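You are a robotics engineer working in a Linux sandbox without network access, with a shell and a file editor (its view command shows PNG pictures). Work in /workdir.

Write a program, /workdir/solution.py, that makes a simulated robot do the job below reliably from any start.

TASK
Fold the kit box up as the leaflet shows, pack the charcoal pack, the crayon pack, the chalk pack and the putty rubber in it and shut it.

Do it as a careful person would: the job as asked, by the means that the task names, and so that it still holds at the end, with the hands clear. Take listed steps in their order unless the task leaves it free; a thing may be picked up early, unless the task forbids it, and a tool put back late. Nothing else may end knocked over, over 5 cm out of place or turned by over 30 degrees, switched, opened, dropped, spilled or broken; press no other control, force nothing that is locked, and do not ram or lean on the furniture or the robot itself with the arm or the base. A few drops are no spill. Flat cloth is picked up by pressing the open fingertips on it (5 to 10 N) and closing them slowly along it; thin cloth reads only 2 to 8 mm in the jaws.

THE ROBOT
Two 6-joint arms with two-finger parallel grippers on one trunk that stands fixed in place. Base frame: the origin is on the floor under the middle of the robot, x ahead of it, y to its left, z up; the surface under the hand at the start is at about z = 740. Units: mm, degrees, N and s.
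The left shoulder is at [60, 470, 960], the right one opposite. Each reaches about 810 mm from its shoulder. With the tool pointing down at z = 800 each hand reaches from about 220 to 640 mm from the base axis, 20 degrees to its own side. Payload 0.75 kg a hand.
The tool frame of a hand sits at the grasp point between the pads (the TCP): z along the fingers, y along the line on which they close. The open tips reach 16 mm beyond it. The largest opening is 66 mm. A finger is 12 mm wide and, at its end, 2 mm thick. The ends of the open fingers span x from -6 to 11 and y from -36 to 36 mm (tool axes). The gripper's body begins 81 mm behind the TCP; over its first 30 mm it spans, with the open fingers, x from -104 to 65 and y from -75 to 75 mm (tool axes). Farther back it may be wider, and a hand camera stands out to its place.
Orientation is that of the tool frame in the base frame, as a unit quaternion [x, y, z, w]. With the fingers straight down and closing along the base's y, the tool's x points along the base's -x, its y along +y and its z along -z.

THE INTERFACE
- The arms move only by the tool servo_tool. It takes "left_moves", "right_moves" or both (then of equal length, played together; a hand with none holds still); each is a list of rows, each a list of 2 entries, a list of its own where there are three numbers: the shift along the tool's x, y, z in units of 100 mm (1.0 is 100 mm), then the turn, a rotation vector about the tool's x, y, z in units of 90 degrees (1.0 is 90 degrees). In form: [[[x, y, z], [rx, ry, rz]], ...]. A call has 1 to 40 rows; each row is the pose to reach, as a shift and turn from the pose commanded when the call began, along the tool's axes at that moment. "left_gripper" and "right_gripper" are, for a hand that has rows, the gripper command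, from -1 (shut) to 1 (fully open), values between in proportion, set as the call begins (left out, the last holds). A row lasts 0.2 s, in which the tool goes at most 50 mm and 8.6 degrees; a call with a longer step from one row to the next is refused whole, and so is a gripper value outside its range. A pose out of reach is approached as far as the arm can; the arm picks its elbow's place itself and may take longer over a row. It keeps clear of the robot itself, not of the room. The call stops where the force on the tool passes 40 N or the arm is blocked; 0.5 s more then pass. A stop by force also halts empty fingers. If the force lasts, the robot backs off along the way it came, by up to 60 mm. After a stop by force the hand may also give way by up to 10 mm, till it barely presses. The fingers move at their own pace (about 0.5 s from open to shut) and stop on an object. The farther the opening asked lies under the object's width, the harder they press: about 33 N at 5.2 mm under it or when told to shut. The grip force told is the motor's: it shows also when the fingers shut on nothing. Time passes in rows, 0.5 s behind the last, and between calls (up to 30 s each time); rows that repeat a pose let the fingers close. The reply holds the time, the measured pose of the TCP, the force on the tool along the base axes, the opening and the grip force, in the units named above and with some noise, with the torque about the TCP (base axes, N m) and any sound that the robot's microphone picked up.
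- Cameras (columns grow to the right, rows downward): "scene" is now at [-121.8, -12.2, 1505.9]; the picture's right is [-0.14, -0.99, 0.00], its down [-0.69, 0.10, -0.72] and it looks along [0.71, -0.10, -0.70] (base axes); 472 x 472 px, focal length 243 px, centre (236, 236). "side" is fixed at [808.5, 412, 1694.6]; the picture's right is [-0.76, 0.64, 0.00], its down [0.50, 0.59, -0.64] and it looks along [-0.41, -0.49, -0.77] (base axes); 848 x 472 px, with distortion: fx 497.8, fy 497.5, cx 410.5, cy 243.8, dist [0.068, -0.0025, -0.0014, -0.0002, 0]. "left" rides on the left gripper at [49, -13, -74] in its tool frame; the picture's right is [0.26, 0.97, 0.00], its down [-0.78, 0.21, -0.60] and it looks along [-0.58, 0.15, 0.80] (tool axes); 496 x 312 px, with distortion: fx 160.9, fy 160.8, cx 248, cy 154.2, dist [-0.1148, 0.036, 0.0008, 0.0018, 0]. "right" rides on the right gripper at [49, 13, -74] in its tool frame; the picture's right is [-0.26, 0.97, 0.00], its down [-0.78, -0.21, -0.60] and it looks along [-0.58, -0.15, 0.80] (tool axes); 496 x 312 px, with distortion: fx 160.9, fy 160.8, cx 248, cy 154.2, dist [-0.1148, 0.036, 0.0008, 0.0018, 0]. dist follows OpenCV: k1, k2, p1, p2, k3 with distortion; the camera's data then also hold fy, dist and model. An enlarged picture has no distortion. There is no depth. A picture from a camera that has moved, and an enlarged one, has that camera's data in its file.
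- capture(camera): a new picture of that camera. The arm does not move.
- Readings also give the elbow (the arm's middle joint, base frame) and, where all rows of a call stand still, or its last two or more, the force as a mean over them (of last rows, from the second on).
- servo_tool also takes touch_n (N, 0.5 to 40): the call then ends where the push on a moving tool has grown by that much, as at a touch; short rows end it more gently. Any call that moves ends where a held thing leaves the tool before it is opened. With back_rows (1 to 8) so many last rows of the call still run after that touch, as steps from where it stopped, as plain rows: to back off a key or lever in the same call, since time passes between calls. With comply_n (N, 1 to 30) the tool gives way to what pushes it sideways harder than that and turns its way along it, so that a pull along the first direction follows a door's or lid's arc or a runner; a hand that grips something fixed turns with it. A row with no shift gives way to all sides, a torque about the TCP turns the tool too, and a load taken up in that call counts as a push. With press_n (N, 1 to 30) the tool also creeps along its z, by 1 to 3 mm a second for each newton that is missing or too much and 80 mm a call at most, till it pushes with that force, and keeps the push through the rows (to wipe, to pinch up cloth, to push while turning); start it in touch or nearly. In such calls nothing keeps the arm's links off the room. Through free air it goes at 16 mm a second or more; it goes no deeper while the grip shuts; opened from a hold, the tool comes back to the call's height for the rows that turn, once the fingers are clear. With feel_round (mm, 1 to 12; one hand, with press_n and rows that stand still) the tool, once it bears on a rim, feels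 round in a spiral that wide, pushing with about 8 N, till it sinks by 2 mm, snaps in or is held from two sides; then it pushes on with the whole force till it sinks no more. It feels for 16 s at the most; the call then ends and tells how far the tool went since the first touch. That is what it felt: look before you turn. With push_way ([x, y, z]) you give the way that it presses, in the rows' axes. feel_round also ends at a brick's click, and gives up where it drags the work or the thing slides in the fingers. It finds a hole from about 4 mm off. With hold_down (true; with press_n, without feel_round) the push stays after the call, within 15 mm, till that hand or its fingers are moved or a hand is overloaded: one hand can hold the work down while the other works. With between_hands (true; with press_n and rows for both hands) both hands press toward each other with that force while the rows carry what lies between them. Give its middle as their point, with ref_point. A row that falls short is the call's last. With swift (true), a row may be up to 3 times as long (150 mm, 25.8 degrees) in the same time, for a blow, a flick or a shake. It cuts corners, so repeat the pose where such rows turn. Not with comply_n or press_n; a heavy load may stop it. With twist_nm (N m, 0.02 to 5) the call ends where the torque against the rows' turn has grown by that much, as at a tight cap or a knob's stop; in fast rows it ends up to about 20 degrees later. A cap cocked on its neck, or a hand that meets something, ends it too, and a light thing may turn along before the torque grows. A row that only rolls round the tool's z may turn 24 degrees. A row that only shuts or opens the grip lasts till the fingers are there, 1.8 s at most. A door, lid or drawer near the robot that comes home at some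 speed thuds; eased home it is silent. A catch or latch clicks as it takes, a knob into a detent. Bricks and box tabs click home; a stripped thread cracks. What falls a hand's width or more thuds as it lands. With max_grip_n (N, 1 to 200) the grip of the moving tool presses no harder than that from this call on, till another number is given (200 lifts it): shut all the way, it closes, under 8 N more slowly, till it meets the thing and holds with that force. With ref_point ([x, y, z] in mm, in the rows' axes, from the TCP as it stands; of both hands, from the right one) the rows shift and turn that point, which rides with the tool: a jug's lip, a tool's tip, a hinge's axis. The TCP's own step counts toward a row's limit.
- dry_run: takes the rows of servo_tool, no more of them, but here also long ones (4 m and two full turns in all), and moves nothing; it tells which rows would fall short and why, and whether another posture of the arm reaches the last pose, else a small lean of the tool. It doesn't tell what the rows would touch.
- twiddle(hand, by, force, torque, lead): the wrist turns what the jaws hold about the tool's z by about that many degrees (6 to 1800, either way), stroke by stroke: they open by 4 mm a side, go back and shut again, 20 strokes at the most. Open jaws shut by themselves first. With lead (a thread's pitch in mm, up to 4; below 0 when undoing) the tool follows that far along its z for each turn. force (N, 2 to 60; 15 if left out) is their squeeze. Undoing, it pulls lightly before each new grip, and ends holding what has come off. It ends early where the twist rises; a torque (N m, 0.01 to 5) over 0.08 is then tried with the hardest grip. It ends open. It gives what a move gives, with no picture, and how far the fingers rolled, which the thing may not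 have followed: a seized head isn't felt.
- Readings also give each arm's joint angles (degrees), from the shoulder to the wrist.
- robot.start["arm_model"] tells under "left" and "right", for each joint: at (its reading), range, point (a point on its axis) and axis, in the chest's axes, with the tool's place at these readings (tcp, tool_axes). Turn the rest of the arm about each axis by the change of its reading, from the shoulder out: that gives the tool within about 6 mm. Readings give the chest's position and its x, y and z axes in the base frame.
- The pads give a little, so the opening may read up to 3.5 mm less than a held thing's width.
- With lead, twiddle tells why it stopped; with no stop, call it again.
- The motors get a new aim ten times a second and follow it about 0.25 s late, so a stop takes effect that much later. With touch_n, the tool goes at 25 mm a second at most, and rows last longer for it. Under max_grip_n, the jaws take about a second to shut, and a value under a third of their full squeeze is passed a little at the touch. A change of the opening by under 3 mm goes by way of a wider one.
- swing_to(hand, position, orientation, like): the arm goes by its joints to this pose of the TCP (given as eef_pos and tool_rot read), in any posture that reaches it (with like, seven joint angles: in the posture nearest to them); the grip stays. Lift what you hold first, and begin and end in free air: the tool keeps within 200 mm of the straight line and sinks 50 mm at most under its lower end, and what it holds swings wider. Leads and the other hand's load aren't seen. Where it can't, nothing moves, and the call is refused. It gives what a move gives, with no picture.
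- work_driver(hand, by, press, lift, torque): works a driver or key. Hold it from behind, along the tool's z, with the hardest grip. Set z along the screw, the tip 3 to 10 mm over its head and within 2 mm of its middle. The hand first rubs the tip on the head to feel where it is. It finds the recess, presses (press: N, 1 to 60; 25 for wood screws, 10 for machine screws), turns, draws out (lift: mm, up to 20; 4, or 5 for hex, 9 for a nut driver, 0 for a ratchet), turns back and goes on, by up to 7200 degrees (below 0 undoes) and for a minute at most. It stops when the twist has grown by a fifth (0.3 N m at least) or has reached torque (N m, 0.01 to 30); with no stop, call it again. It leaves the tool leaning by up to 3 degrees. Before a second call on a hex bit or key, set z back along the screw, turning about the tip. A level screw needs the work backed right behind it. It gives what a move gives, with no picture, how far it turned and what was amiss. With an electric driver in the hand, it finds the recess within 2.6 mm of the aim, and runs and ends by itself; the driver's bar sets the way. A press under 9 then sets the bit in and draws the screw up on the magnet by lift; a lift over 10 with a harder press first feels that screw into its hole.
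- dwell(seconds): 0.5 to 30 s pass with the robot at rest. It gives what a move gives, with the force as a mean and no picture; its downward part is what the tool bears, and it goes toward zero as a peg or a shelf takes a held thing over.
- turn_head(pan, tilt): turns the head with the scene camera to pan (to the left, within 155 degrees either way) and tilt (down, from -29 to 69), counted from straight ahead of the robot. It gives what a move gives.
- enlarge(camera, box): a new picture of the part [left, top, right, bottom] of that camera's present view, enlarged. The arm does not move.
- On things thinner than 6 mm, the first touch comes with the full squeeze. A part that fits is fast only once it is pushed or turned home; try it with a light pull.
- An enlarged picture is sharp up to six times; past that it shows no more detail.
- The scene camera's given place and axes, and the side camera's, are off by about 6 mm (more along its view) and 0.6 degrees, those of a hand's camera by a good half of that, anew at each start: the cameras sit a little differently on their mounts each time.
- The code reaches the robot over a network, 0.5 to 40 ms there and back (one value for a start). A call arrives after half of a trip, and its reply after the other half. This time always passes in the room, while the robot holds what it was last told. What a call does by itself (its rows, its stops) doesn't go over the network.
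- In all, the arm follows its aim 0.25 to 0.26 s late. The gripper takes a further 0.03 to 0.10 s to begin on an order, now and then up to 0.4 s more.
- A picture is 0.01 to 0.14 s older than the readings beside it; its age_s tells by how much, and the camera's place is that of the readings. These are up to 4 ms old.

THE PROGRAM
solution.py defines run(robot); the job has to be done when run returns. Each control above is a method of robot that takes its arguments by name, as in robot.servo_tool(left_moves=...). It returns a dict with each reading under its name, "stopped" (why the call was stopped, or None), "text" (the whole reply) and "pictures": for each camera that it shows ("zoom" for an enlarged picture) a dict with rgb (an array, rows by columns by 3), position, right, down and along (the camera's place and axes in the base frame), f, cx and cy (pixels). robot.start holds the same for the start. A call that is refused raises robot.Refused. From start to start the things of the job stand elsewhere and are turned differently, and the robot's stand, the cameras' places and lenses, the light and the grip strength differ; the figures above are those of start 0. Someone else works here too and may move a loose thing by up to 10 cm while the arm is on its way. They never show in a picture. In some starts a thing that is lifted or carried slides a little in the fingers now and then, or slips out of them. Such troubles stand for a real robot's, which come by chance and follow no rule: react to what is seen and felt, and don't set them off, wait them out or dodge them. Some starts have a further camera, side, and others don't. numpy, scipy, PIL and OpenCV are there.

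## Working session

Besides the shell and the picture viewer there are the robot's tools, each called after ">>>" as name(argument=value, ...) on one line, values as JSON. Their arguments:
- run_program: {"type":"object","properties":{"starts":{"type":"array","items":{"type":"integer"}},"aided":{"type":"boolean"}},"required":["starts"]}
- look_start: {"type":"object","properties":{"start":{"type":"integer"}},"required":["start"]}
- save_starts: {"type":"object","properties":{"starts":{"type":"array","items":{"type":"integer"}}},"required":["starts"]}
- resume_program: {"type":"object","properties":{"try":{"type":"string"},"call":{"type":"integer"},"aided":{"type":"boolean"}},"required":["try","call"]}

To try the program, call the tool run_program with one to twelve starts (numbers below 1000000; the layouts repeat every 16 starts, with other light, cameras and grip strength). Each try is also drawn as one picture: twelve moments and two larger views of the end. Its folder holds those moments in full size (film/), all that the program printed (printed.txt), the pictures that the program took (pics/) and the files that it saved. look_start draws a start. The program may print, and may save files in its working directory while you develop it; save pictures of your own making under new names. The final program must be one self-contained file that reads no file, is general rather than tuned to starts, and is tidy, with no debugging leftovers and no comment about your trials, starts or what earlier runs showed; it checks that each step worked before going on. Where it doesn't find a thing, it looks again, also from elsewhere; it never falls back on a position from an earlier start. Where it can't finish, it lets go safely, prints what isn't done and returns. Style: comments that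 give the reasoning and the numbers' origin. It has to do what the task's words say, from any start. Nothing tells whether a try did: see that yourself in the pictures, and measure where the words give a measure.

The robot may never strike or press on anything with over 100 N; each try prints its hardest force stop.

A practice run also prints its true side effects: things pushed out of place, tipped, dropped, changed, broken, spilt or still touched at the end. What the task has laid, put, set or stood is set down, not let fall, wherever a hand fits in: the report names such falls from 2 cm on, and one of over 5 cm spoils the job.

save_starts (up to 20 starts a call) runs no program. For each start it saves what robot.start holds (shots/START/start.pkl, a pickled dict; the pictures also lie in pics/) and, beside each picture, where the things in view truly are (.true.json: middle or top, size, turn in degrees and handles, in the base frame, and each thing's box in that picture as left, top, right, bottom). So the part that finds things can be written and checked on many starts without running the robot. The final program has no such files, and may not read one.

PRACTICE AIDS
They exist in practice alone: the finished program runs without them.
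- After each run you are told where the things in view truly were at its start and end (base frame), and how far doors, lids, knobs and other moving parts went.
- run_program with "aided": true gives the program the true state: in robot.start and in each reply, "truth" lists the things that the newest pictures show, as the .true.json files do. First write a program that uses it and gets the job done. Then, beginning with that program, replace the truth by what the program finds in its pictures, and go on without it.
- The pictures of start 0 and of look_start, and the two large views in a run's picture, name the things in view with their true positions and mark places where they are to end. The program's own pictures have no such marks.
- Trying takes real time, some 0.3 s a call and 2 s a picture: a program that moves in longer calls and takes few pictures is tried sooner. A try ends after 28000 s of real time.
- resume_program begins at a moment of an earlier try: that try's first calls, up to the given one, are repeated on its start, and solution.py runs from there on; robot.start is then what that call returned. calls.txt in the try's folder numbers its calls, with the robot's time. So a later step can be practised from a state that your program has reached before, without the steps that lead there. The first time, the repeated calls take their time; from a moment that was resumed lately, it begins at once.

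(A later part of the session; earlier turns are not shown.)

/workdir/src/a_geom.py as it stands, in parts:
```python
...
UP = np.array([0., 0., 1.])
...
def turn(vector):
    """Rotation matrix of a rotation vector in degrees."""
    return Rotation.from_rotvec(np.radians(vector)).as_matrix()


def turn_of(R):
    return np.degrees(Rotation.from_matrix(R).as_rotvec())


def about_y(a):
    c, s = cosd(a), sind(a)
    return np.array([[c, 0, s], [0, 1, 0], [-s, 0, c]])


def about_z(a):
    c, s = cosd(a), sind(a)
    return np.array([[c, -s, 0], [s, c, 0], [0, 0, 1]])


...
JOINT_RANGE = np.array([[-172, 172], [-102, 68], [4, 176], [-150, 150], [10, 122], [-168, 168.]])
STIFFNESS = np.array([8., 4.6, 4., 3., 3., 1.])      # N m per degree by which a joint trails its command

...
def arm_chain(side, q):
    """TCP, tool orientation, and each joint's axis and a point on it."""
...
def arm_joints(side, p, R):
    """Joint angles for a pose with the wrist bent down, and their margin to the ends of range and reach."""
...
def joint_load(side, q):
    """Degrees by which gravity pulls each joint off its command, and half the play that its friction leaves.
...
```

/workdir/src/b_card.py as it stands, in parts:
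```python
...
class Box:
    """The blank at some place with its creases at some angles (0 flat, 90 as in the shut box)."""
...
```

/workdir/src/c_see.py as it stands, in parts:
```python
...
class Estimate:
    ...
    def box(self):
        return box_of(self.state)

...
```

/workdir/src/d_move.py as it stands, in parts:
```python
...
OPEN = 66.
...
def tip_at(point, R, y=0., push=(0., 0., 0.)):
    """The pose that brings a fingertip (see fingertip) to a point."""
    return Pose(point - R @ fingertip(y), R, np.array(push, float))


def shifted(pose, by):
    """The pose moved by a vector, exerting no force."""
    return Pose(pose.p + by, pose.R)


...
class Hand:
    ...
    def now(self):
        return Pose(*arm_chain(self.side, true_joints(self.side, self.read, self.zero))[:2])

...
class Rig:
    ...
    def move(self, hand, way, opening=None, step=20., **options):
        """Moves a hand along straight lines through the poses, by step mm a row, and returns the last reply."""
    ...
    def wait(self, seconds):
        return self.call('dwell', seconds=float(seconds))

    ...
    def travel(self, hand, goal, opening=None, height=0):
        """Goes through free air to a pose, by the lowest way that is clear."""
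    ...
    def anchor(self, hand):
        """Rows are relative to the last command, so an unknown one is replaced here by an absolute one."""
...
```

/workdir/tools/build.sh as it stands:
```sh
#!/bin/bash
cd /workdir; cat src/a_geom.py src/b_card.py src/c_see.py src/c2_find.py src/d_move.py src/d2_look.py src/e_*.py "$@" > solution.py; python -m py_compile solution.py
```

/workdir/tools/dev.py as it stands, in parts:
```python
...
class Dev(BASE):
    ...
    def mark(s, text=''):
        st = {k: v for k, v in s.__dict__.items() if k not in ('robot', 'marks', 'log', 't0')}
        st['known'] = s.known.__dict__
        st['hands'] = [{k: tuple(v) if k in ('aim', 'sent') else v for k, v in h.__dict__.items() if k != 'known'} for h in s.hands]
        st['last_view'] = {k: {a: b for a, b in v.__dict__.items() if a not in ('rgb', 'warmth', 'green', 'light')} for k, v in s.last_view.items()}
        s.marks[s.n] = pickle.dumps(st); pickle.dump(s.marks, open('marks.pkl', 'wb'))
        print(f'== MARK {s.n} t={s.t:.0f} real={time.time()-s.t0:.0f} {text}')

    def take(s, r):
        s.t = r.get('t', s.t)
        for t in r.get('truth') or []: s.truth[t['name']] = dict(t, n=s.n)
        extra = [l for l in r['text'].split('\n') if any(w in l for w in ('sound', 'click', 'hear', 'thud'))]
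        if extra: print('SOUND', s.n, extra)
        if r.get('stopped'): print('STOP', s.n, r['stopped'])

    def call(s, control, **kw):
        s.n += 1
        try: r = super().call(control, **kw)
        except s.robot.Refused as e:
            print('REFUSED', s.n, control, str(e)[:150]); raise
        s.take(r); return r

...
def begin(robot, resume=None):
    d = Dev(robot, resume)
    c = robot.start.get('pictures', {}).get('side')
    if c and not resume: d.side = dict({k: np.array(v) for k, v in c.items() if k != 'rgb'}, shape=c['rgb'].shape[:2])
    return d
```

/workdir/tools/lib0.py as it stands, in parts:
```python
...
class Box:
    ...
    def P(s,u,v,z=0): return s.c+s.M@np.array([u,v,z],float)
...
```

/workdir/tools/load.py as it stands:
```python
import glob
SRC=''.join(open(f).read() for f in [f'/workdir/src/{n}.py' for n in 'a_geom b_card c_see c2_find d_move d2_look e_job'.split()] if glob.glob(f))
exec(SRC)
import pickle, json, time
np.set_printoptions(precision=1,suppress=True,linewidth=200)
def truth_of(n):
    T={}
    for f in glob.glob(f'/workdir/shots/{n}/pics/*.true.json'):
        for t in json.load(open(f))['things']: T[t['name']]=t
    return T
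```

```bash
cd /workdir; head -30 runs/022_start4/printed.txt; ls runs/022_start4 runs/022_start4/pics | head -70 | tr '\n' ' '
```

```text
[34] update True box [411.3  35.9] -164.3 true [412.0, 35.0] -165.0 tilt 0
[ -1.1  -0.4   0.1   2.7   1.2   3.1   0.5   4.8   2.1   0.1  -0.   -0.   -1.4  -0.2   0.2   3.8  -0.4  -3.6  -1.5   2.9  -5.1  -0.4   0.1  -0.    4.2  -0.4 -12.3  -0.1   0.4   0.1] (array([770.5, -94. , 740. ]), array([1., 0., 0.]))
== MARK 34 t=105 real=108 calibrated
== MARK 39 t=125 real=128 dragged
[55] update False box [385.  80.] -180.0 true [402.0, 71.0] -166.0 tilt 0
[ -1.1  -0.4   0.1   2.7   1.2   3.1   0.5   4.8   2.1   0.1  -0.   -0.   -1.4  -0.2   0.2   3.8  -0.4  -3.6  -1.5   2.9  -5.1  -0.4   0.1  -0.    4.2  -0.4 -12.3  -0.1   0.4   0.1]
== MARK 55 t=179 real=184 looked
[57] l hover: err [-1.  -0.2 -0.6] rot [-0.2  0.2  0.1] F [-1.   1.1  4. ] w 66.2
[58] l pressed: err [0.2 0.4 0.9] rot [0.2 0.1 0.2] F [ 0.1 -1.9  9.7] w 66.2
[59] l closed 59.0: err [1.2 0.6 1.1] rot [ 0.1 -0.1 -0.2] F [ 6.7 -6.8  9.7] w 57.9
[60] l tilt 9 wanted 50.9: err [1.2 1.8 0.9] rot [ 0.4 -0.1 -0.4] F [ 5.3 -6.1  7.8] w 50.7
[61] l tilt 18 wanted 43.7: err [2.2 3.  1.7] rot [ 0.6 -0.2 -0.5] F [ 8.1 -7.6  9.4] w 42.9
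[62] l tilt 27 wanted 35.9: err [2.6 3.1 1.5] rot [ 0.5  0.1 -0.2] F [ 8.5 -5.9  7.8] w 34.3
[63] l tilt 36 wanted 27.3: err [1.8 3.9 1.8] rot [ 0.8 -0.3 -0.1] F [ 9.8 -7.5  8.1] w 26.0
[64] l tilt 45 wanted 19.0: err [1.6 4.7 1.6] rot [ 0.6  0.1 -0. ] F [ 9.8 -6.4  7.7] w 17.8
[66] l held: err [0.4 4.9 1.3] rot [0.7 0.  0. ] F [ 4.9 -3.4  7.9] w 17.7 side+=1 box [407.0, 67.0, 741.0] -166.0 0
[70] l opened: err [-3.   5.5  3.5] rot [0.9 0.6 0.4] F [-8.1  6.9 -5.2] w 65.7
[75] update False box [385.  80.] -180.0 true [410.0, 66.0] -166.0 tilt 0
== MARK 75 t=225 real=236 side+
[78] l hover: err [-4.8  7.8 11.2] rot [1.7 1.3 0.1] F [-1.1  1.8  3.3] w 65.7
[79] l pressed: err [-0.1  2.4  1. ] rot [ 0.4  0.4 -0.4] F [-2.3  3.2  5.7] w 65.8
[80] l closed 59.0: err [0.5 2.1 1.1] rot [-0.  -0.1 -0.4] F [ 5.7 -6.2  9.2] w 54.6
[81] l closed 49.6: err [3.  1.9 1. ] rot [-0.  -0.1 -0.2] F [ 8.9 -7.   9.6] w 49.4
[82] l tilt 9 wanted 42.4: err [1.1 2.5 0.8] rot [ 0.4  0.2 -0.3] F [ 5.2 -4.8  7.1] w 42.2
[83] l tilt 18 wanted 35.2: err [2.3 3.  1.6] rot [ 0.5 -0.5 -0.2] F [ 6.9 -5.6  8.6] w 34.9
[84] l tilt 27 wanted 27.9: err [2.6 3.1 1.4] rot [ 0.5 -0.4 -0.3] F [ 9.3 -7.2 10.1] w 26.0
[85] l tilt 36 wanted 19.0: err [2.4 3.5 1.5] rot [ 0.5 -0.2 -0.2] F [10.  -6.8  9.1] w 17.1
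[86] l tilt 45 wanted 10.1: err [1.7 4.7 2. ] rot [ 0.8 -0.1 -0.2] F [10.6 -7.3  9.4] w 9.2
[88] l held: err [0.5 5.  2.1] rot [ 0.8 -0.1 -0.2] F [ 6.2 -3.7  9. ] w 9.2 side+=0 box [411.0, 65.0, 741.0] -167.0 0
[93] l opened: err [-2.4  4.1  3.6] rot [1.  0.6 0.1] F [-8.8  6.  -5.7] w 66.2
runs/022_start4: calls.txt film film.png look0034.pkl look0055.pkl look0075.pkl look0098.pkl look0125.pkl marks.pkl pics printed.txt solution.py  runs/022_start4/pics: 000_left.json 000_left.png 000_right.json 000_right.png 000_scene.json 000_scene.png 000_side.json 000_side.png 008_scene.json 008_scene.png 009_zoom.json 009_zoom.png 012_left.json 012_left.png 015_left.json 015_left.png 018_left.json 018_left.png 021_left.json 021_left.png 023_left.json 023_left.png 026_left.json 026_left.png 032_right.json 032_right.png 035_right.json 035_right.png 038_right.json 038_right.png 041_right.json 041_right.png 044_right.json 044_right.png 047_right.json 047_right.png 058_left.json 058_left.png 062_left.json 062_left.png 065_left.json 065_left.png 070_right.json 070_right.png 073_right.json 073_right.png 075_right.json 075_right.png 090_zoom.json 090_zoom.png 098_left.json 098_left.png 100_left.json 100_left.png 115_zoom.json 
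```

```bash
cd /workdir; grep -h "TEXT\|STOP\|joints allow" runs/0*/printed.txt | cut -c1-420 | sort | uniq | head -12; cat runs/018_start4/printed.txt | cut -c1-170 | head -24; sed -n 55,72p runs/022_start4/calls.txt
```

```text
STOP 17 stopped in row 1 (left hand): the force on the tool passed its limit at 40 N (the readings are from after the stop); the commanded pose is now the measured one
STOP 18 stopped in row 1 (left hand): the force on the tool passed its limit at 62 N (the readings are from after the stop); the commanded pose is now the measured one
STOP 19 stopped in row 1 (left hand): the force on the tool passed its limit at 64 N (the readings are from after the stop); the commanded pose is now the measured one
STOP 20 stopped in row 1 (left hand): the force on the tool passed its limit at 65 N (the readings are from after the stop); the commanded pose is now the measured one
STOP 21 stopped in row 1 (left hand): the force on the tool passed its limit at 55 N (the readings are from after the stop); the commanded pose is now the measured one
STOP 22 stopped in row 1 (left hand): the force on the tool passed its limit at 53 N (the readings are from after the stop); the commanded pose is now the measured one
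STOP 23 stopped in row 1 (left hand): the force on the tool passed its limit at 48 N (the readings are from after the stop); the commanded pose is now the measured one
STOP 24 stopped in row 2 (left hand): the force on the tool passed its limit at 40 N (the readings are from after the stop); the commanded pose is now the measured one
STOP 29 stopped in row 1 (right hand): the force on the tool passed its limit at 40 N (the readings are from after the stop); the commanded pose is now the measured one
STOP 30 stopped in row 6 (left hand): the force on the tool passed its limit at 42 N (the readings are from after the stop); the commanded pose is now the measured one
STOP 46 stopped in row 4 (left hand): the force on the tool passed its limit at 44 N (the readings are from after the stop); the commanded pose is now the measured one
TEXT 100 ['left hand out of reach, approached as far as the arm can: row 16 (row 16: joint 6 at its end (1 is at the shoulder); short by 5.0 mm and 3.0 degrees)']
[31]  r tip [ 8.7 34.8  4.8] err [-5.5 -2.6 11.5] F [8.8 4.7 4. ] w 0.0
[32] up l tip [   1.8 -211.9   10.8] err [ 2.2  0.1 -0.2] F [-4.6  3.3 -6.9] w 35.7
({'inner wall': 2, 'wall top': 2, 'back wall': 1, 'front wall': 3, 'right back ear': 1, 'left back ear': 1}, [424.0, 32.0, 744.0], -165.0, 1)
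[34] up l tip [   3.4 -209.3   16.5] err [ 3.8 -0.3 -0.5] F [-3.8  2.6 -6.5] w 35.7
({'inner wall': 2, 'wall top': 2, 'back wall': 1, 'front wall': 3, 'right back ear': 1, 'left back ear': 1}, [424.0, 29.0, 746.0], -164.0, 2)
[36] up l tip [   6.1 -207.8   20.8] err [ 6.6 -2.7 -2.1] F [ 0.5 -0.4 -5.9] w 35.7
({'inner wall': 2, 'wall top': 2, 'back wall': 1, 'front wall': 3, 'right back ear': 1, 'left back ear': 1}, [423.0, 27.0, 748.0], -164.0, 3)
[39] pinch l tip [   8.  -186.7   34.5] err [ 8.  -2.3 -1.9] F [-0.4  1.5  3.4] w 4.0
({'inner wall': 6, 'wall top': 7, 'front wall': 8, 'back wall': 2, 'left side': 1, 'right back ear': 1, 'left back ear': 2}, [429.0, 13.0, 747.0], -164.0, 2)
[41] 50 l tip [   6.2 -162.6   66.4] err [ 6.2 -3.1 -3. ] F [-0.2 -1.7 -5.7] w 2.1
({'inner wall': 10, 'wall top': 11, 'front wall': 21, 'back wall': 3, 'left side': 1, 'right back ear': 3, 'left back ear': 3}, [434.0, 6.0, 747.0], -163.0, 3)
[43] 70 l tip [   6.4 -134.3   83. ] err [ 6.4 -2.8 -2. ] F [ 5.5 -8.1  0.7] w 2.3
({'inner wall': 12, 'wall top': 12, 'front wall': 34, 'back wall': 1, 'left side': 1, 'right back ear': 1, 'left back ear': 1}, [437.0, -4.0, 746.0], -161.0, 2)
[45] 90 l tip [   4.9 -103.2   87.8] err [ 4.9 -3.2 -2.2] F [  4.8 -10.1  -0.2] w 2.8
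({'inner wall': 10, 'wall top': 11, 'front wall': 36, 'left side': 1, 'back wall': 2, 'right back ear': 2, 'left back ear': 2}, [450.0, -28.0, 745.0], -159.0, 2)
open ({'front wall': 11, 'left side': 1, 'right back ear': 1, 'left back ear': 1}, [450.0, -28.0, 742.0], -159.0, 0)
free ({'front wall': 11, 'left side': 1, 'right back ear': 1, 'left back ear': 1}, [450.0, -28.0, 742.0], -159.0, 0)
wait ({'front wall': 11, 'left side': 1, 'right back ear': 1, 'left back ear': 1}, [450.0, -28.0, 742.0], -159.0, 0)
wait ({'front wall': 11, 'left side': 1, 'right back ear': 1, 'left back ear': 1}, [450.0, -28.0, 742.0], -159.0, 0)
55 178.9 s servo_tool
56 187.5 s servo_tool
57 188.8 s servo_tool
58 190.3 s servo_tool
59 191.7 s servo_tool
60 192.9 s servo_tool
61 194.0 s servo_tool
62 195.1 s servo_tool
63 196.2 s servo_tool
64 197.4 s servo_tool
65 205.9 s dwell
66 205.9 s enlarge
67 206.8 s servo_tool
68 207.5 s servo_tool
69 208.8 s servo_tool
70 210.0 s servo_tool
71 211.7 s servo_tool
72 218.4 s servo_tool
```

```bash
cd /workdir; cat > tools/x2.py <<'E'
def run(robot):
    d = begin(robot, ('022', 34)); L = d.hands[0]; box = d.known.box
    R = box.axes @ about_z(90) @ about_y(180)
    at = lambda f: tip_at(box.at(0, -40, 3), R, push=-f * UP)
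    seen = set()
    def show(tag, r):
        qc = arm_joints(1, L.sent.p, L.sent.R)[0]
        print(d.n, tag, 'err', L.now.p - L.aim.p, 'F', L.force, 'M', r['left_moment'], 'qc-qr', np.array2string(qc - L.read + joint_load(1, qc)[0], precision=2), L.width)
        for l in r['text'].split('\n'):
            if not l.startswith(('t:', 'left_', 'right_', 'chest', 'head', 'stops so')) and l[:40] not in seen: seen.add(l[:40]); print('   TEXT', l)
    d.travel(L, shifted(at(0), 70 * UP), OPEN)
    hover = shifted(at(0), 12 * UP)
    show('hover', d.move(L, [hover]))
    for f in (0, 5, 10, 15, 20, 25, 30): show('press %d' % f, d.move(L, [at(f)]))
    show('dwell', d.wait(3)); show('still', d.move(L, [at(30)] * 3))
    for f in (20, 10, 0): show('press %d' % f, d.move(L, [at(f)]))
    d.move(L, [shifted(at(0), 40 * UP)]); show('hover', d.move(L, [hover]))
    show('press', d.move(L, [at(0), at(17)], step=4))
    show('close', d.move(L, [at(17)] * 4, 56, max_grip_n=11))
    show('open', d.move(L, [at(17)] * 4, 66))
    d.move(L, [shifted(at(0), 40 * UP)]); show('hover', d.move(L, [hover]))
    show('press', d.move(L, [at(0), at(17)], step=4))
    show('close', d.move(L, [at(17)] * 4, 0, max_grip_n=11))
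    show('open', d.move(L, [at(17)] * 4, 66))
    d.move(L, [shifted(at(0), 40 * UP)]); show('hover', d.move(L, [hover]))
E
tools/build.sh tools/dev.py tools/x2.py
```

```text
(no output)
```

>>> resume_program(try="022_start4", call=34, aided=true)

```text
start 4: the program ran to its end; ended at 150 s after 26 calls; force stops 0; side effects: none; picture: runs/023_start4/film.png
truly, at the start (base frame, mm): kit box middle [412.0, 35.0, 741.0], turned -165.0 degrees; charcoal pack middle [512.0, 430.0, 749.0], turned -65.0 degrees; kit box inside top [413.0, 33.0, 743.0], turned -165.0 degrees; crayon pack middle [650.0, 365.0, 748.0], turned 138.0 degrees; chalk pack middle [631.0, -557.0, 750.0], turned 45.0 degrees; putty rubber middle [500.0, -499.0, 749.0], turned 42.0 degrees; kit box front wall middle [378.0, 158.0, 741.0], turned to -0.0 degrees (shut 90.0, open 0.0); kit box wall top middle [370.0, 187.0, 741.0], turned to -0.0 degrees (shut 90.0, open 0.0); kit box right lid wing middle [371.0, -241.0, 741.0], turned to 0.0 degrees (shut 90.0, open 0.0); kit box right back ear middle [328.0, -121.0, 741.0], turned to 0.0 degrees (shut 90.0, open 0.0); kit box inner wall middle [362.0, 215.0, 741.0], turned to 0.0 degrees (shut 90.0, open 0.0); kit box lid middle [479.0, -207.0, 741.0], turned to 0.0 degrees (shut 90.0, open 0.0); kit box left front ear middle [497.0, 190.0, 741.0], turned to -0.0 degrees (shut 90.0, open 0.0); kit box back wall middle [447.0, -89.0, 741.0], turned to -0.0 degrees (shut 90.0, open 0.0); kit box right front ear middle [260.0, 125.0, 741.0], turned to -0.0 degrees (shut 90.0, open 0.0); kit box left side middle [531.0, 68.0, 741.0], turned to 0.0 degrees (shut 90.0, open 0.0)
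truly, at the end (base frame, mm): kit box middle [409.0, 40.0, 741.0], turned -164.0 degrees; charcoal pack middle [512.0, 430.0, 749.0], turned -65.0 degrees; kit box inside top [409.0, 38.0, 743.0], turned -164.0 degrees; crayon pack middle [650.0, 365.0, 748.0], turned 138.0 degrees; chalk pack middle [631.0, -557.0, 750.0], turned 45.0 degrees; putty rubber middle [500.0, -499.0, 749.0], turned 42.0 degrees; kit box front wall middle [374.0, 163.0, 742.0], turned to 0.0 degrees (shut 90.0, open 0.0); kit box left side middle [527.0, 73.0, 742.0], turned to 0.0 degrees (shut 90.0, open 0.0); kit box wall top middle [365.0, 192.0, 742.0], turned to -0.0 degrees (shut 90.0, open 0.0); kit box right side middle [290.0, 6.0, 742.0], turned to 0.1 degrees (shut 90.0, open 0.0); kit box left front ear middle [492.0, 196.0, 742.0], turned to 0.0 degrees (shut 90.0, open 0.0); kit box inner wall middle [357.0, 220.0, 742.0], turned to -0.0 degrees (shut 90.0, open 0.0); kit box right front ear middle [255.0, 129.0, 742.0], turned to 0.0 degrees (shut 90.0, open 0.0); kit box back wall middle [444.0, -84.0, 741.0], turned to -0.0 degrees (shut 90.0, open 0.0); kit box left back ear middle [562.0, -50.0, 742.0], turned to 0.0 degrees (shut 90.0, open 0.0); kit box right back ear middle [325.0, -117.0, 742.0], turned to 0.0 degrees (shut 90.0, open 0.0)
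truly, parts that move: kit box front wall turns from 90 (shut) to 0 (open) degrees: -0 at the start, -0 to -0 on the way, 0 at the end; kit box wall top turns from 90 (shut) to 0 (open) degrees: -0 at the start, -0 to -0 on the way, -0 at the end; kit box right lid wing turns from 90 (shut) to 0 (open) degrees: 0 at the start, 0 to 0 on the way, 0 at the end; kit box right back ear turns from 90 (shut) to 0 (open) degrees: 0 at the start, 0 to 0 on the way, 0 at the end; kit box inner wall turns from 90 (shut) to 0 (open) degrees: 0 at the start, 0 to 0 on the way, -0 at the end; kit box lid turns from 90 (shut) to 0 (open) degrees: 0 at the start, 0 to 0 on the way, 0 at the end; kit box left front ear turns from 90 (shut) to 0 (open) degrees: -0 at the start, -0 to -0 on the way, 0 at the end; kit box back wall turns from 90 (shut) to 0 (open) degrees: -0 at the start, -0 to -0 on the way, -0 at the end
200.0]
37 press 0 err [0.7 0.6 0.6] F [ 2.1 -1.3  4.6] M [0.22, 0.24, 0.0] qc-qr [ 0.12  1.33  0.24  0.28 -0.1  -0.03] 65.8
38 press 5 err [0.7 0.5 0.4] F [ 2.2 -2.2 11.4] M [0.23, 0.21, -0.02] qc-qr [ 0.17  1.81  0.68  0.11 -0.23  0.11] 65.8
39 press 10 err [0.7 0.5 0.4] F [ 0.4 -1.  13.3] M [-0.04, 0.06, 0.03] qc-qr [ 0.17  2.38  1.    0.11 -0.23  0.11] 65.8
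40 press 15 err [0.7 0.5 0.3] F [ 8.2 -8.7 19.4] M [0.22, 0.41, 0.03] qc-qr [ 0.21  3.02  1.14  0.01 -0.    0.19] 65.8
41 press 20 err [0.7 0.5 0.3] F [ 8.9 -9.3 25. ] M [0.15, 0.6, 0.08] qc-qr [ 0.21  3.59  1.46  0.01 -0.    0.19] 65.8
42 press 25 err [0.7 0.6 0.2] F [ 12.1 -12.3  30.7] M [0.14, 1.04, -0.02] qc-qr [0.2  4.21 1.63 0.04 0.19 0.16] 65.8
43 press 30 err [0.7 0.7 0.2] F [ 11.6 -11.6  35.1] M [0.0, 1.26, 0.01] qc-qr [ 0.23  4.89  1.72 -0.06  0.44  0.24] 65.8
44 dwell err [0.6 0.8 0.2] F [ 10.6 -10.9  33.8] M [0.02, 1.24, 0.04] qc-qr [ 0.28  4.94  1.62 -0.19  0.51  0.1 ] 65.6
45 still err [0.5 0.8 0.3] F [ 10.8 -10.7  34.2] M [0.02, 1.23, 0.04] qc-qr [ 0.27  4.96  1.6  -0.19  0.51  0.02] 65.5
46 press 20 err [0.5 0.8 0.3] F [ 6.  -4.7 23.1] M [0.22, 0.24, 0.17] qc-qr [ 0.28  3.76  1.11 -0.22  0.33  0.05] 65.5
47 press 10 err [0.4 0.8 0.4] F [-4.4  5.4 14. ] M [-0.23, -0.11, 0.17] qc-qr [ 0.2   2.54  0.68  0.02  0.06 -0.15] 65.5
48 press 0 err [0.3 0.8 0.5] F [-6.7  8.8  5.4] M [-0.21, -0.15, 0.01] qc-qr [ 0.2   1.36  0.16 -0.01 -0.12 -0.05] 65.6
50 hover err [0.3 1.  0.5] F [ 2.4 -2.2  3.7] M [0.19, 0.2, 0.07] qc-qr [ 0.13  1.44  0.02  0.24  0.01 -0.2 ] 66.0
51 press err [-1.   1.4  0.3] F [ 5.9 -7.3 23.6] M [0.31, 0.31, 0.08] qc-qr [ 0.1   3.42  0.92  0.1  -0.08  0.03] 65.7
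52 close err [-1.8  1.2  0.4] F [-1.1 -0.2 23.5] M [0.0, 0.17, 0.05] qc-qr [ 0.02  3.5   0.79  0.1  -0.02  0.11] 63.5
53 open err [-1.8  1.2  0.4] F [-0.2  0.3 22.9] M [-0.03, 0.26, 0.07] qc-qr [ 0.02  3.5   0.79  0.1  -0.02  0.11] 63.5
55 hover err [-1.4 -0.5  0.8] F [ 1.4 -2.6  3.5] M [0.16, 0.17, 0.03] qc-qr [-0.06  1.32  0.31  0.05 -0.36  0.04] 66.0
56 press err [-1.  -0.3  0.3] F [ 6.4 -8.  23.4] M [0.22, 0.45, 0.1] qc-qr [ 0.01  3.26  1.24 -0.01 -0.1   0.17] 65.7
57 close err [-2.  -0.4  0.3] F [ 3.4 -5.4 23.5] M [0.19, 0.33, 0.07] qc-qr [-0.1   3.44  0.88  0.02  0.19  0.19] 62.9
58 open err [-2.1 -0.4  0.3] F [ 4.2 -4.5 22.6] M [0.25, 0.43, 0.06] qc-qr [-0.11  3.45  0.86  0.02  0.2   0.18] 62.9
60 hover err [-1.5 -0.3  0.8] F [ 1.  -0.7  2.9] M [0.18, 0.17, 0.03] qc-qr [-0.1   1.35  0.25  0.18 -0.35  0.03] 66.1
```

```bash
cd /workdir; head -8 runs/023_start4/printed.txt | cut -c1-400; cat > /tmp/t2.py <<'E'
exec(open('/workdir/tools/load.py').read())
import re
box=Box(411.3,35.9,-164.3,{}); R=box.axes@about_z(90)@about_y(180); P=tip_at(box.at(0,-40,3),R)
q=arm_joints(1,P.p,P.R)[0]; _,_,ax,at=arm_chain(1,q); X=[];Y=[]
for l in open('/workdir/runs/023_start4/printed.txt'):
    m=re.findall(r'\[([^\]]*)\]',l)
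    if 'qc-qr' in l:
        F,M,d=[np.array(a.replace(',',' ').split(),float) for a in m[1:4]]
        X.append(d); Y.append(-(np.sum(ax*np.cross(P.p-at,F),1)/1000+ax@M))
X=np.array(X);Y=np.array(Y); np.set_printoptions(precision=2)
for j in range(6):
    c=np.polyfit(X[:,j],Y[:,j],1); print(j,c,np.std(Y[:,j]-np.polyval(c,X[:,j])),np.ptp(X[:,j]))
print(np.c_[X[:,1:3],Y[:,1:3]][:14])
E
python /tmp/t2.py; cat tools/fitj.py | head -40
```

```text
36 hover err [0.9 0.3 0.5] F [ 3.1 -2.2  2.6] M [0.16, 0.17, 0.02] qc-qr [ 0.13  1.27  0.36  0.23 -0.16 -0.09] 65.8
   TEXT left joints allow a turn about the tool's z of: [140.0, -200.0]
37 press 0 err [0.7 0.6 0.6] F [ 2.1 -1.3  4.6] M [0.22, 0.24, 0.0] qc-qr [ 0.12  1.33  0.24  0.28 -0.1  -0.03] 65.8
38 press 5 err [0.7 0.5 0.4] F [ 2.2 -2.2 11.4] M [0.23, 0.21, -0.02] qc-qr [ 0.17  1.81  0.68  0.11 -0.23  0.11] 65.8
39 press 10 err [0.7 0.5 0.4] F [ 0.4 -1.  13.3] M [-0.04, 0.06, 0.03] qc-qr [ 0.17  2.38  1.    0.11 -0.23  0.11] 65.8
40 press 15 err [0.7 0.5 0.3] F [ 8.2 -8.7 19.4] M [0.22, 0.41, 0.03] qc-qr [ 0.21  3.02  1.14  0.01 -0.    0.19] 65.8
41 press 20 err [0.7 0.5 0.3] F [ 8.9 -9.3 25. ] M [0.15, 0.6, 0.08] qc-qr [ 0.21  3.59  1.46  0.01 -0.    0.19] 65.8
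42 press 25 err [0.7 0.6 0.2] F [ 12.1 -12.3  30.7] M [0.14, 1.04, -0.02] qc-qr [0.2  4.21 1.63 0.04 0.19 0.16] 65.8
0 [ 2.08 -0.01] 0.25268322415200684 0.39
1 [ 5.2  -4.91] 1.1398390559281597 3.69
2 [ 8.64 -1.23] 1.515737583064742 1.7
3 [ 0.99 -0.21] 0.1927821519961343 0.5
4 [2.66 0.72] 0.95990791645751 0.87
5 [ 0.09 -0.06] 0.047837505781097606 0.44
[[ 1.27  0.36  1.87  1.74]
 [ 1.33  0.24  2.56  1.69]
 [ 1.81  0.68  6.29  3.73]
 [ 2.38  1.    7.17  3.79]
 [ 3.02  1.14 12.14  8.78]
 [ 3.59  1.46 15.18 10.48]
 [ 4.21  1.63 18.77 13.21]
 [ 4.89  1.72 20.87 14.01]
 [ 4.94  1.62 19.95 13.25]
 [ 4.96  1.6  20.16 13.36]
 [ 3.76  1.11 13.29  8.28]
 [ 2.54  0.68  6.19  1.41]
 [ 1.36  0.16  0.87 -2.24]
 [ 1.44  0.02  2.31  1.82]]
exec(open('tools/lib0.py').read())
np.set_printoptions(precision=3)
def grav(name,q):
    # moment arms (m) of unit weights at elbow, wrist, tcp-ish, and tool x offset, about each joint
    sg=1 if name=='right' else -1
    def pts(q):
        q=np.radians(q); A=Rz(sg*q[0]); B=A@Ry(q[1]); e=B@np.array([60,0,300.]); C=B@Ry(q[2]); w=e+300*C[:,2]
        R=C@Rz(sg*q[3])@Ry(q[4])@Rz(sg*q[5])
        return np.array([e[2],w[2],(w+100*R[:,2])[2],100*R[2,0]])/1000
    G=np.zeros((6,4))
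    for i in range(6):
        d=np.zeros(6); d[i]=1e-3; G[i]=-(pts(q+d)-pts(q))/np.radians(1e-3)
    return G
for run in ('006_start13','006_start4'):
  log,am=pickle.load(open(f'runs/{run}/log.pkl','rb'))
  for n in ('left','right'):
    D=[d for d in log if d['h']==n]; print(run,n, 'fk err',np.std([fk(n,d['q'])[0]-d['p'] for d in D],0),np.mean([fk(n,d['q'])[0]-d['p'] for d in D],0))
    for i in range(6):
        X=[];Y=[];T=[];Xs=[]
        for a,d in zip(D,D[1:]):
            q=iknear(n,d['p'],d['R'],d['q']); q=d['q']
            G=grav(n,q)[i]; J=jac(n,q); tau=(J[:3].T@d['F']/1000+J[3:].T@np.array(d['M']))[i]
            T.append((q[i]-d['qc'][i],tau,*G))
            if a['k']!=d['k']: continue
            dq=d['q'][i]-a['q'][i]
            if abs(dq)<0.3: continue
            s=np.sign(dq); g={0:0,1:G[2],2:G[2],3:G[2],4:G[2],5:G[3]}[i]
            X.append([1,g,s,s*abs(g),s*(d['k']%2-.5)]); Y.append(q[i]-d['qc'][i])
        X=np.array(X);Y=np.array(Y); c=np.linalg.lstsq(X,Y,rcond=None)[0]
        T=np.array(T); A=np.c_[T[:,0],T[:,2:],np.ones(len(T))]; c2=np.linalg.lstsq(A,T[:,1],rcond=None)[0]
        print(' j',i,len(Y),'b,g,f,fg,speed',c,'rms',np.std(Y-X@c).round(3),'| tau=',c2,np.std(T[:,1]-A@c2).round(2))
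```

```bash
cd /workdir; python - <<'E'
s=open('src/a_geom.py').read()
s=s.replace("STIFFNESS = np.array([8., 4.6, 4., 3., 3., 1.])      #","STIFFNESS = np.array([8., 5.2, 7.5, 1.8, 3.4, 1.])   #")
open('src/a_geom.py','w').write(s)
s=open('tools/dev.py').read()
s=s.replace("""if any(w in l for w in ('sound', 'click', 'hear', 'thud'))]
        if extra: print('SOUND', s.n, extra)""","""if not l.startswith(('t:', 'left_', 'right_', 'chest', 'head', 'stops so')) and 'joints allow' not in l and l.strip()]
        if extra and s.n and not r.get('pictures') and not r.get('stopped'): print('TEXT', s.n, extra)
        if 'left_eef_pos' in r and s.n:
            for h in s.hands: s.log.append((s.n, h.side, h.read, tuple(getattr(s, 'sending', {}).get(h.name, h.sent)), h.force, r[h.name + '_moment'], h.aim.push))""")
s=s.replace("""        s.n += 1
""","""        s.n += 1; s.sending = {}
        for h in s.hands:
            if control == 'servo_tool' and h.name + '_moves' in kw:
                t, w = kw[h.name + '_moves'][-1]; s.sending[h.name] = (h.sent.p + h.sent.R @ t * 100, h.sent.R @ turn(np.array(w) * 90))
""")
s=s.replace("pickle.dump(s.marks, open('marks.pkl', 'wb'))","pickle.dump(s.marks, open('marks.pkl', 'wb')); pickle.dump(s.log, open('log.pkl', 'wb'))")
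open('tools/dev.py','w').write(s)
E
cat > tools/x3.py <<'E'
def run(robot):
    d = begin(robot); L = d.hands[0]
    for heading in (90, 0, 180):
        R = about_z(heading) @ about_y(180)
        d.travel(L, tip_at(np.array([330, 120, 900.]), R), OPEN); d.anchor(L)
        for z in (745, 720):
            rows = [tip_at(np.array([x, 120, z]), R) for x in range(330, 170, -10)]
            p, S, _ = L.sent
            r = robot.dry_run(left_moves=[[((c.p - p) @ S / 100).tolist(), (turn_of(S.T @ c.R) / 90).tolist()] for c in rows])
            print(heading, z, [l[:600] for l in r['text'].split('\n') if not l.startswith(('t:', 'left_', 'right_', 'chest', 'head', 'stops so'))])
E
tools/build.sh tools/dev.py tools/x3.py
```

```text
(no output)
```

>>> run_program(starts=[4])

```text
start 4: the program ran to its end; ended at 23 s after 14 calls; force stops 0; side effects: none; picture: runs/024_start4/film.png
truly, at the start (base frame, mm): kit box middle [412.0, 35.0, 741.0], turned -165.0 degrees; charcoal pack middle [512.0, 430.0, 749.0], turned -65.0 degrees; kit box inside top [413.0, 33.0, 743.0], turned -165.0 degrees; crayon pack middle [650.0, 365.0, 748.0], turned 138.0 degrees; chalk pack middle [631.0, -557.0, 750.0], turned 45.0 degrees; putty rubber middle [500.0, -499.0, 749.0], turned 42.0 degrees; kit box front wall middle [378.0, 158.0, 741.0], turned to -0.0 degrees (shut 90.0, open 0.0); kit box wall top middle [370.0, 187.0, 741.0], turned to -0.0 degrees (shut 90.0, open 0.0); kit box right lid wing middle [371.0, -241.0, 741.0], turned to 0.0 degrees (shut 90.0, open 0.0); kit box right back ear middle [328.0, -121.0, 741.0], turned to 0.0 degrees (shut 90.0, open 0.0); kit box inner wall middle [362.0, 215.0, 741.0], turned to 0.0 degrees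 (shut 90.0, open 0.0); kit box lid middle [479.0, -207.0, 741.0], turned to 0.0 degrees (shut 90.0, open 0.0); kit box left front ear middle [497.0, 190.0, 741.0], turned to -0.0 degrees (shut 90.0, open 0.0); kit box back wall middle [447.0, -89.0, 741.0], turned to -0.0 degrees (shut 90.0, open 0.0); kit box right front ear middle [260.0, 125.0, 741.0], turned to -0.0 degrees (shut 90.0, open 0.0); kit box left side middle [531.0, 68.0, 741.0], turned to 0.0 degrees (shut 90.0, open 0.0)
truly, at the end (base frame, mm): kit box middle [412.0, 35.0, 741.0], turned -165.0 degrees; charcoal pack middle [512.0, 430.0, 749.0], turned -65.0 degrees; kit box inside top [413.0, 33.0, 743.0], turned -165.0 degrees; crayon pack middle [650.0, 365.0, 748.0], turned 138.0 degrees; chalk pack middle [631.0, -557.0, 750.0], turned 45.0 degrees; putty rubber middle [500.0, -499.0, 749.0], turned 42.0 degrees; kit box front wall middle [378.0, 158.0, 741.0], turned to -0.0 degrees (shut 90.0, open 0.0); kit box right front ear middle [260.0, 125.0, 741.0], turned to -0.0 degrees (shut 90.0, open 0.0); kit box wall top middle [370.0, 187.0, 741.0], turned to -0.0 degrees (shut 90.0, open 0.0); kit box inner wall middle [362.0, 215.0, 741.0], turned to 0.0 degrees (shut 90.0, open 0.0); kit box right side middle [294.0, 2.0, 741.0], turned to 0.0 degrees (shut 90.0, open 0.0); kit box right lid wing middle [371.0, -241.0, 741.0], turned to 0.0 degrees (shut 90.0, open 0.0); kit box right back ear middle [328.0, -121.0, 741.0], turned to 0.0 degrees (shut 90.0, open 0.0); kit box left front ear middle [497.0, 190.0, 741.0], turned to -0.0 degrees (shut 90.0, open 0.0); kit box lid middle [479.0, -207.0, 741.0], turned to 0.0 degrees (shut 90.0, open 0.0); kit box back wall middle [447.0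, -89.0, 741.0], turned to -0.0 degrees (shut 90.0, open 0.0)
truly, parts that move: kit box front wall turns from 90 (shut) to 0 (open) degrees: -0 at the start, -0 to -0 on the way, -0 at the end; kit box wall top turns from 90 (shut) to 0 (open) degrees: -0 at the start, -0 to -0 on the way, -0 at the end; kit box right lid wing turns from 90 (shut) to 0 (open) degrees: 0 at the start, 0 to 0 on the way, 0 at the end; kit box right back ear turns from 90 (shut) to 0 (open) degrees: 0 at the start, 0 to 0 on the way, 0 at the end; kit box inner wall turns from 90 (shut) to 0 (open) degrees: 0 at the start, 0 to 0 on the way, 0 at the end; kit box lid turns from 90 (shut) to 0 (open) degrees: 0 at the start, 0 to 0 on the way, 0 at the end; kit box left front ear turns from 90 (shut) to 0 (open) degrees: -0 at the start, -0 to -0 on the way, -0 at the end; kit box back wall turns from 90 (shut) to 0 (open) degrees: -0 at the start, -0 to -0 on the way, -0 at the end
90 745 ["left hand would fall short: row 9, 10, 11, 12, 13, 14, 15, 16 (row 9: the arm would meet the robot's body; short by 4.0 mm and 0.0 degrees; no clear posture reaches the last pose from here)"]
90 720 ["left hand would fall short: row 9, 10, 11, 12, 13, 14, 15, 16 (row 9: the arm would meet the robot's body; short by 4.0 mm and 0.0 degrees; no clear posture reaches the last pose from here)"]
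0 745 ["left hand would fall short: row 11, 12, 13, 14, 15, 16 (row 11: the arm would meet the robot's body; short by 4.0 mm and 0.0 degrees; no clear posture reaches the last pose from here)"]
0 720 ["left hand would fall short: row 11, 12, 13, 14, 15, 16 (row 11: the arm would meet the robot's body; short by 10.0 mm and 0.0 degrees; no clear posture reaches the last pose from here)"]
180 745 ["left hand would fall short: row 14, 15, 16 (row 14: the arm would meet the robot's body; short by 8.0 mm and 0.0 degrees; no clear posture reaches the last pose from here)"]
180 720 ["left hand would fall short: row 6, 7, 8, 9, 10, 11, 12, 13, 14, 15, 16 (row 6: the arm would meet the robot's body; short by 6.0 mm and 0.0 degrees; no clear posture reaches the last pose from here)"]
```

```bash
cd /workdir; for r in 006_start13 006_start4 014_start13 014_start4; do echo $r $(tail -1 runs/$r/calls.txt); stat -c '%y %n' runs/$r/solution.py runs/$r/printed.txt runs/$r/film.png runs/$r/pics/000_scene.png | cut -c12-19,36-; done; ls -la --time-style=full-iso runs/022_start4 | cut -c40-
```

```text
006_start13 122 230.6 s servo_tool
17:44:28 runs/006_start13/solution.py
17:44:29 runs/006_start13/printed.txt
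00:00:00 runs/006_start13/film.png
00:00:00 runs/006_start13/pics/000_scene.png
006_start4 122 230.7 s servo_tool
17:44:27 runs/006_start4/solution.py
17:44:27 runs/006_start4/printed.txt
00:00:00 runs/006_start4/film.png
00:00:00 runs/006_start4/pics/000_scene.png
014_start13 104 171.3 s servo_tool
18:09:38 runs/014_start13/solution.py
18:09:38 runs/014_start13/printed.txt
00:00:00 runs/014_start13/film.png
00:00:00 runs/014_start13/pics/000_scene.png
014_start4 103 178.7 s servo_tool
18:09:36 runs/014_start4/solution.py
18:09:36 runs/014_start4/printed.txt
00:00:00 runs/014_start4/film.png
00:00:00 runs/014_start4/pics/000_scene.png

12-22 19:25:42.349171316 +0000 .
12-22 19:35:54.341143832 +0000 ..
01-01 00:00:00.000000000 +0000 calls.txt
12-22 19:25:42.341171316 +0000 film
01-01 00:00:00.000000000 +0000 film.png
12-22 19:21:03.865183823 +0000 look0034.pkl
12-22 19:22:19.721180416 +0000 look0055.pkl
12-22 19:23:12.326339123 +0000 look0075.pkl
12-22 19:24:14.989175239 +0000 look0098.pkl
12-22 19:25:25.561515749 +0000 look0125.pkl
12-22 19:25:25.573172070 +0000 marks.pkl
12-22 19:25:25.265501742 +0000 pics
12-22 19:25:25.581172069 +0000 printed.txt
12-22 19:19:14.400676847 +0000 solution.py
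```

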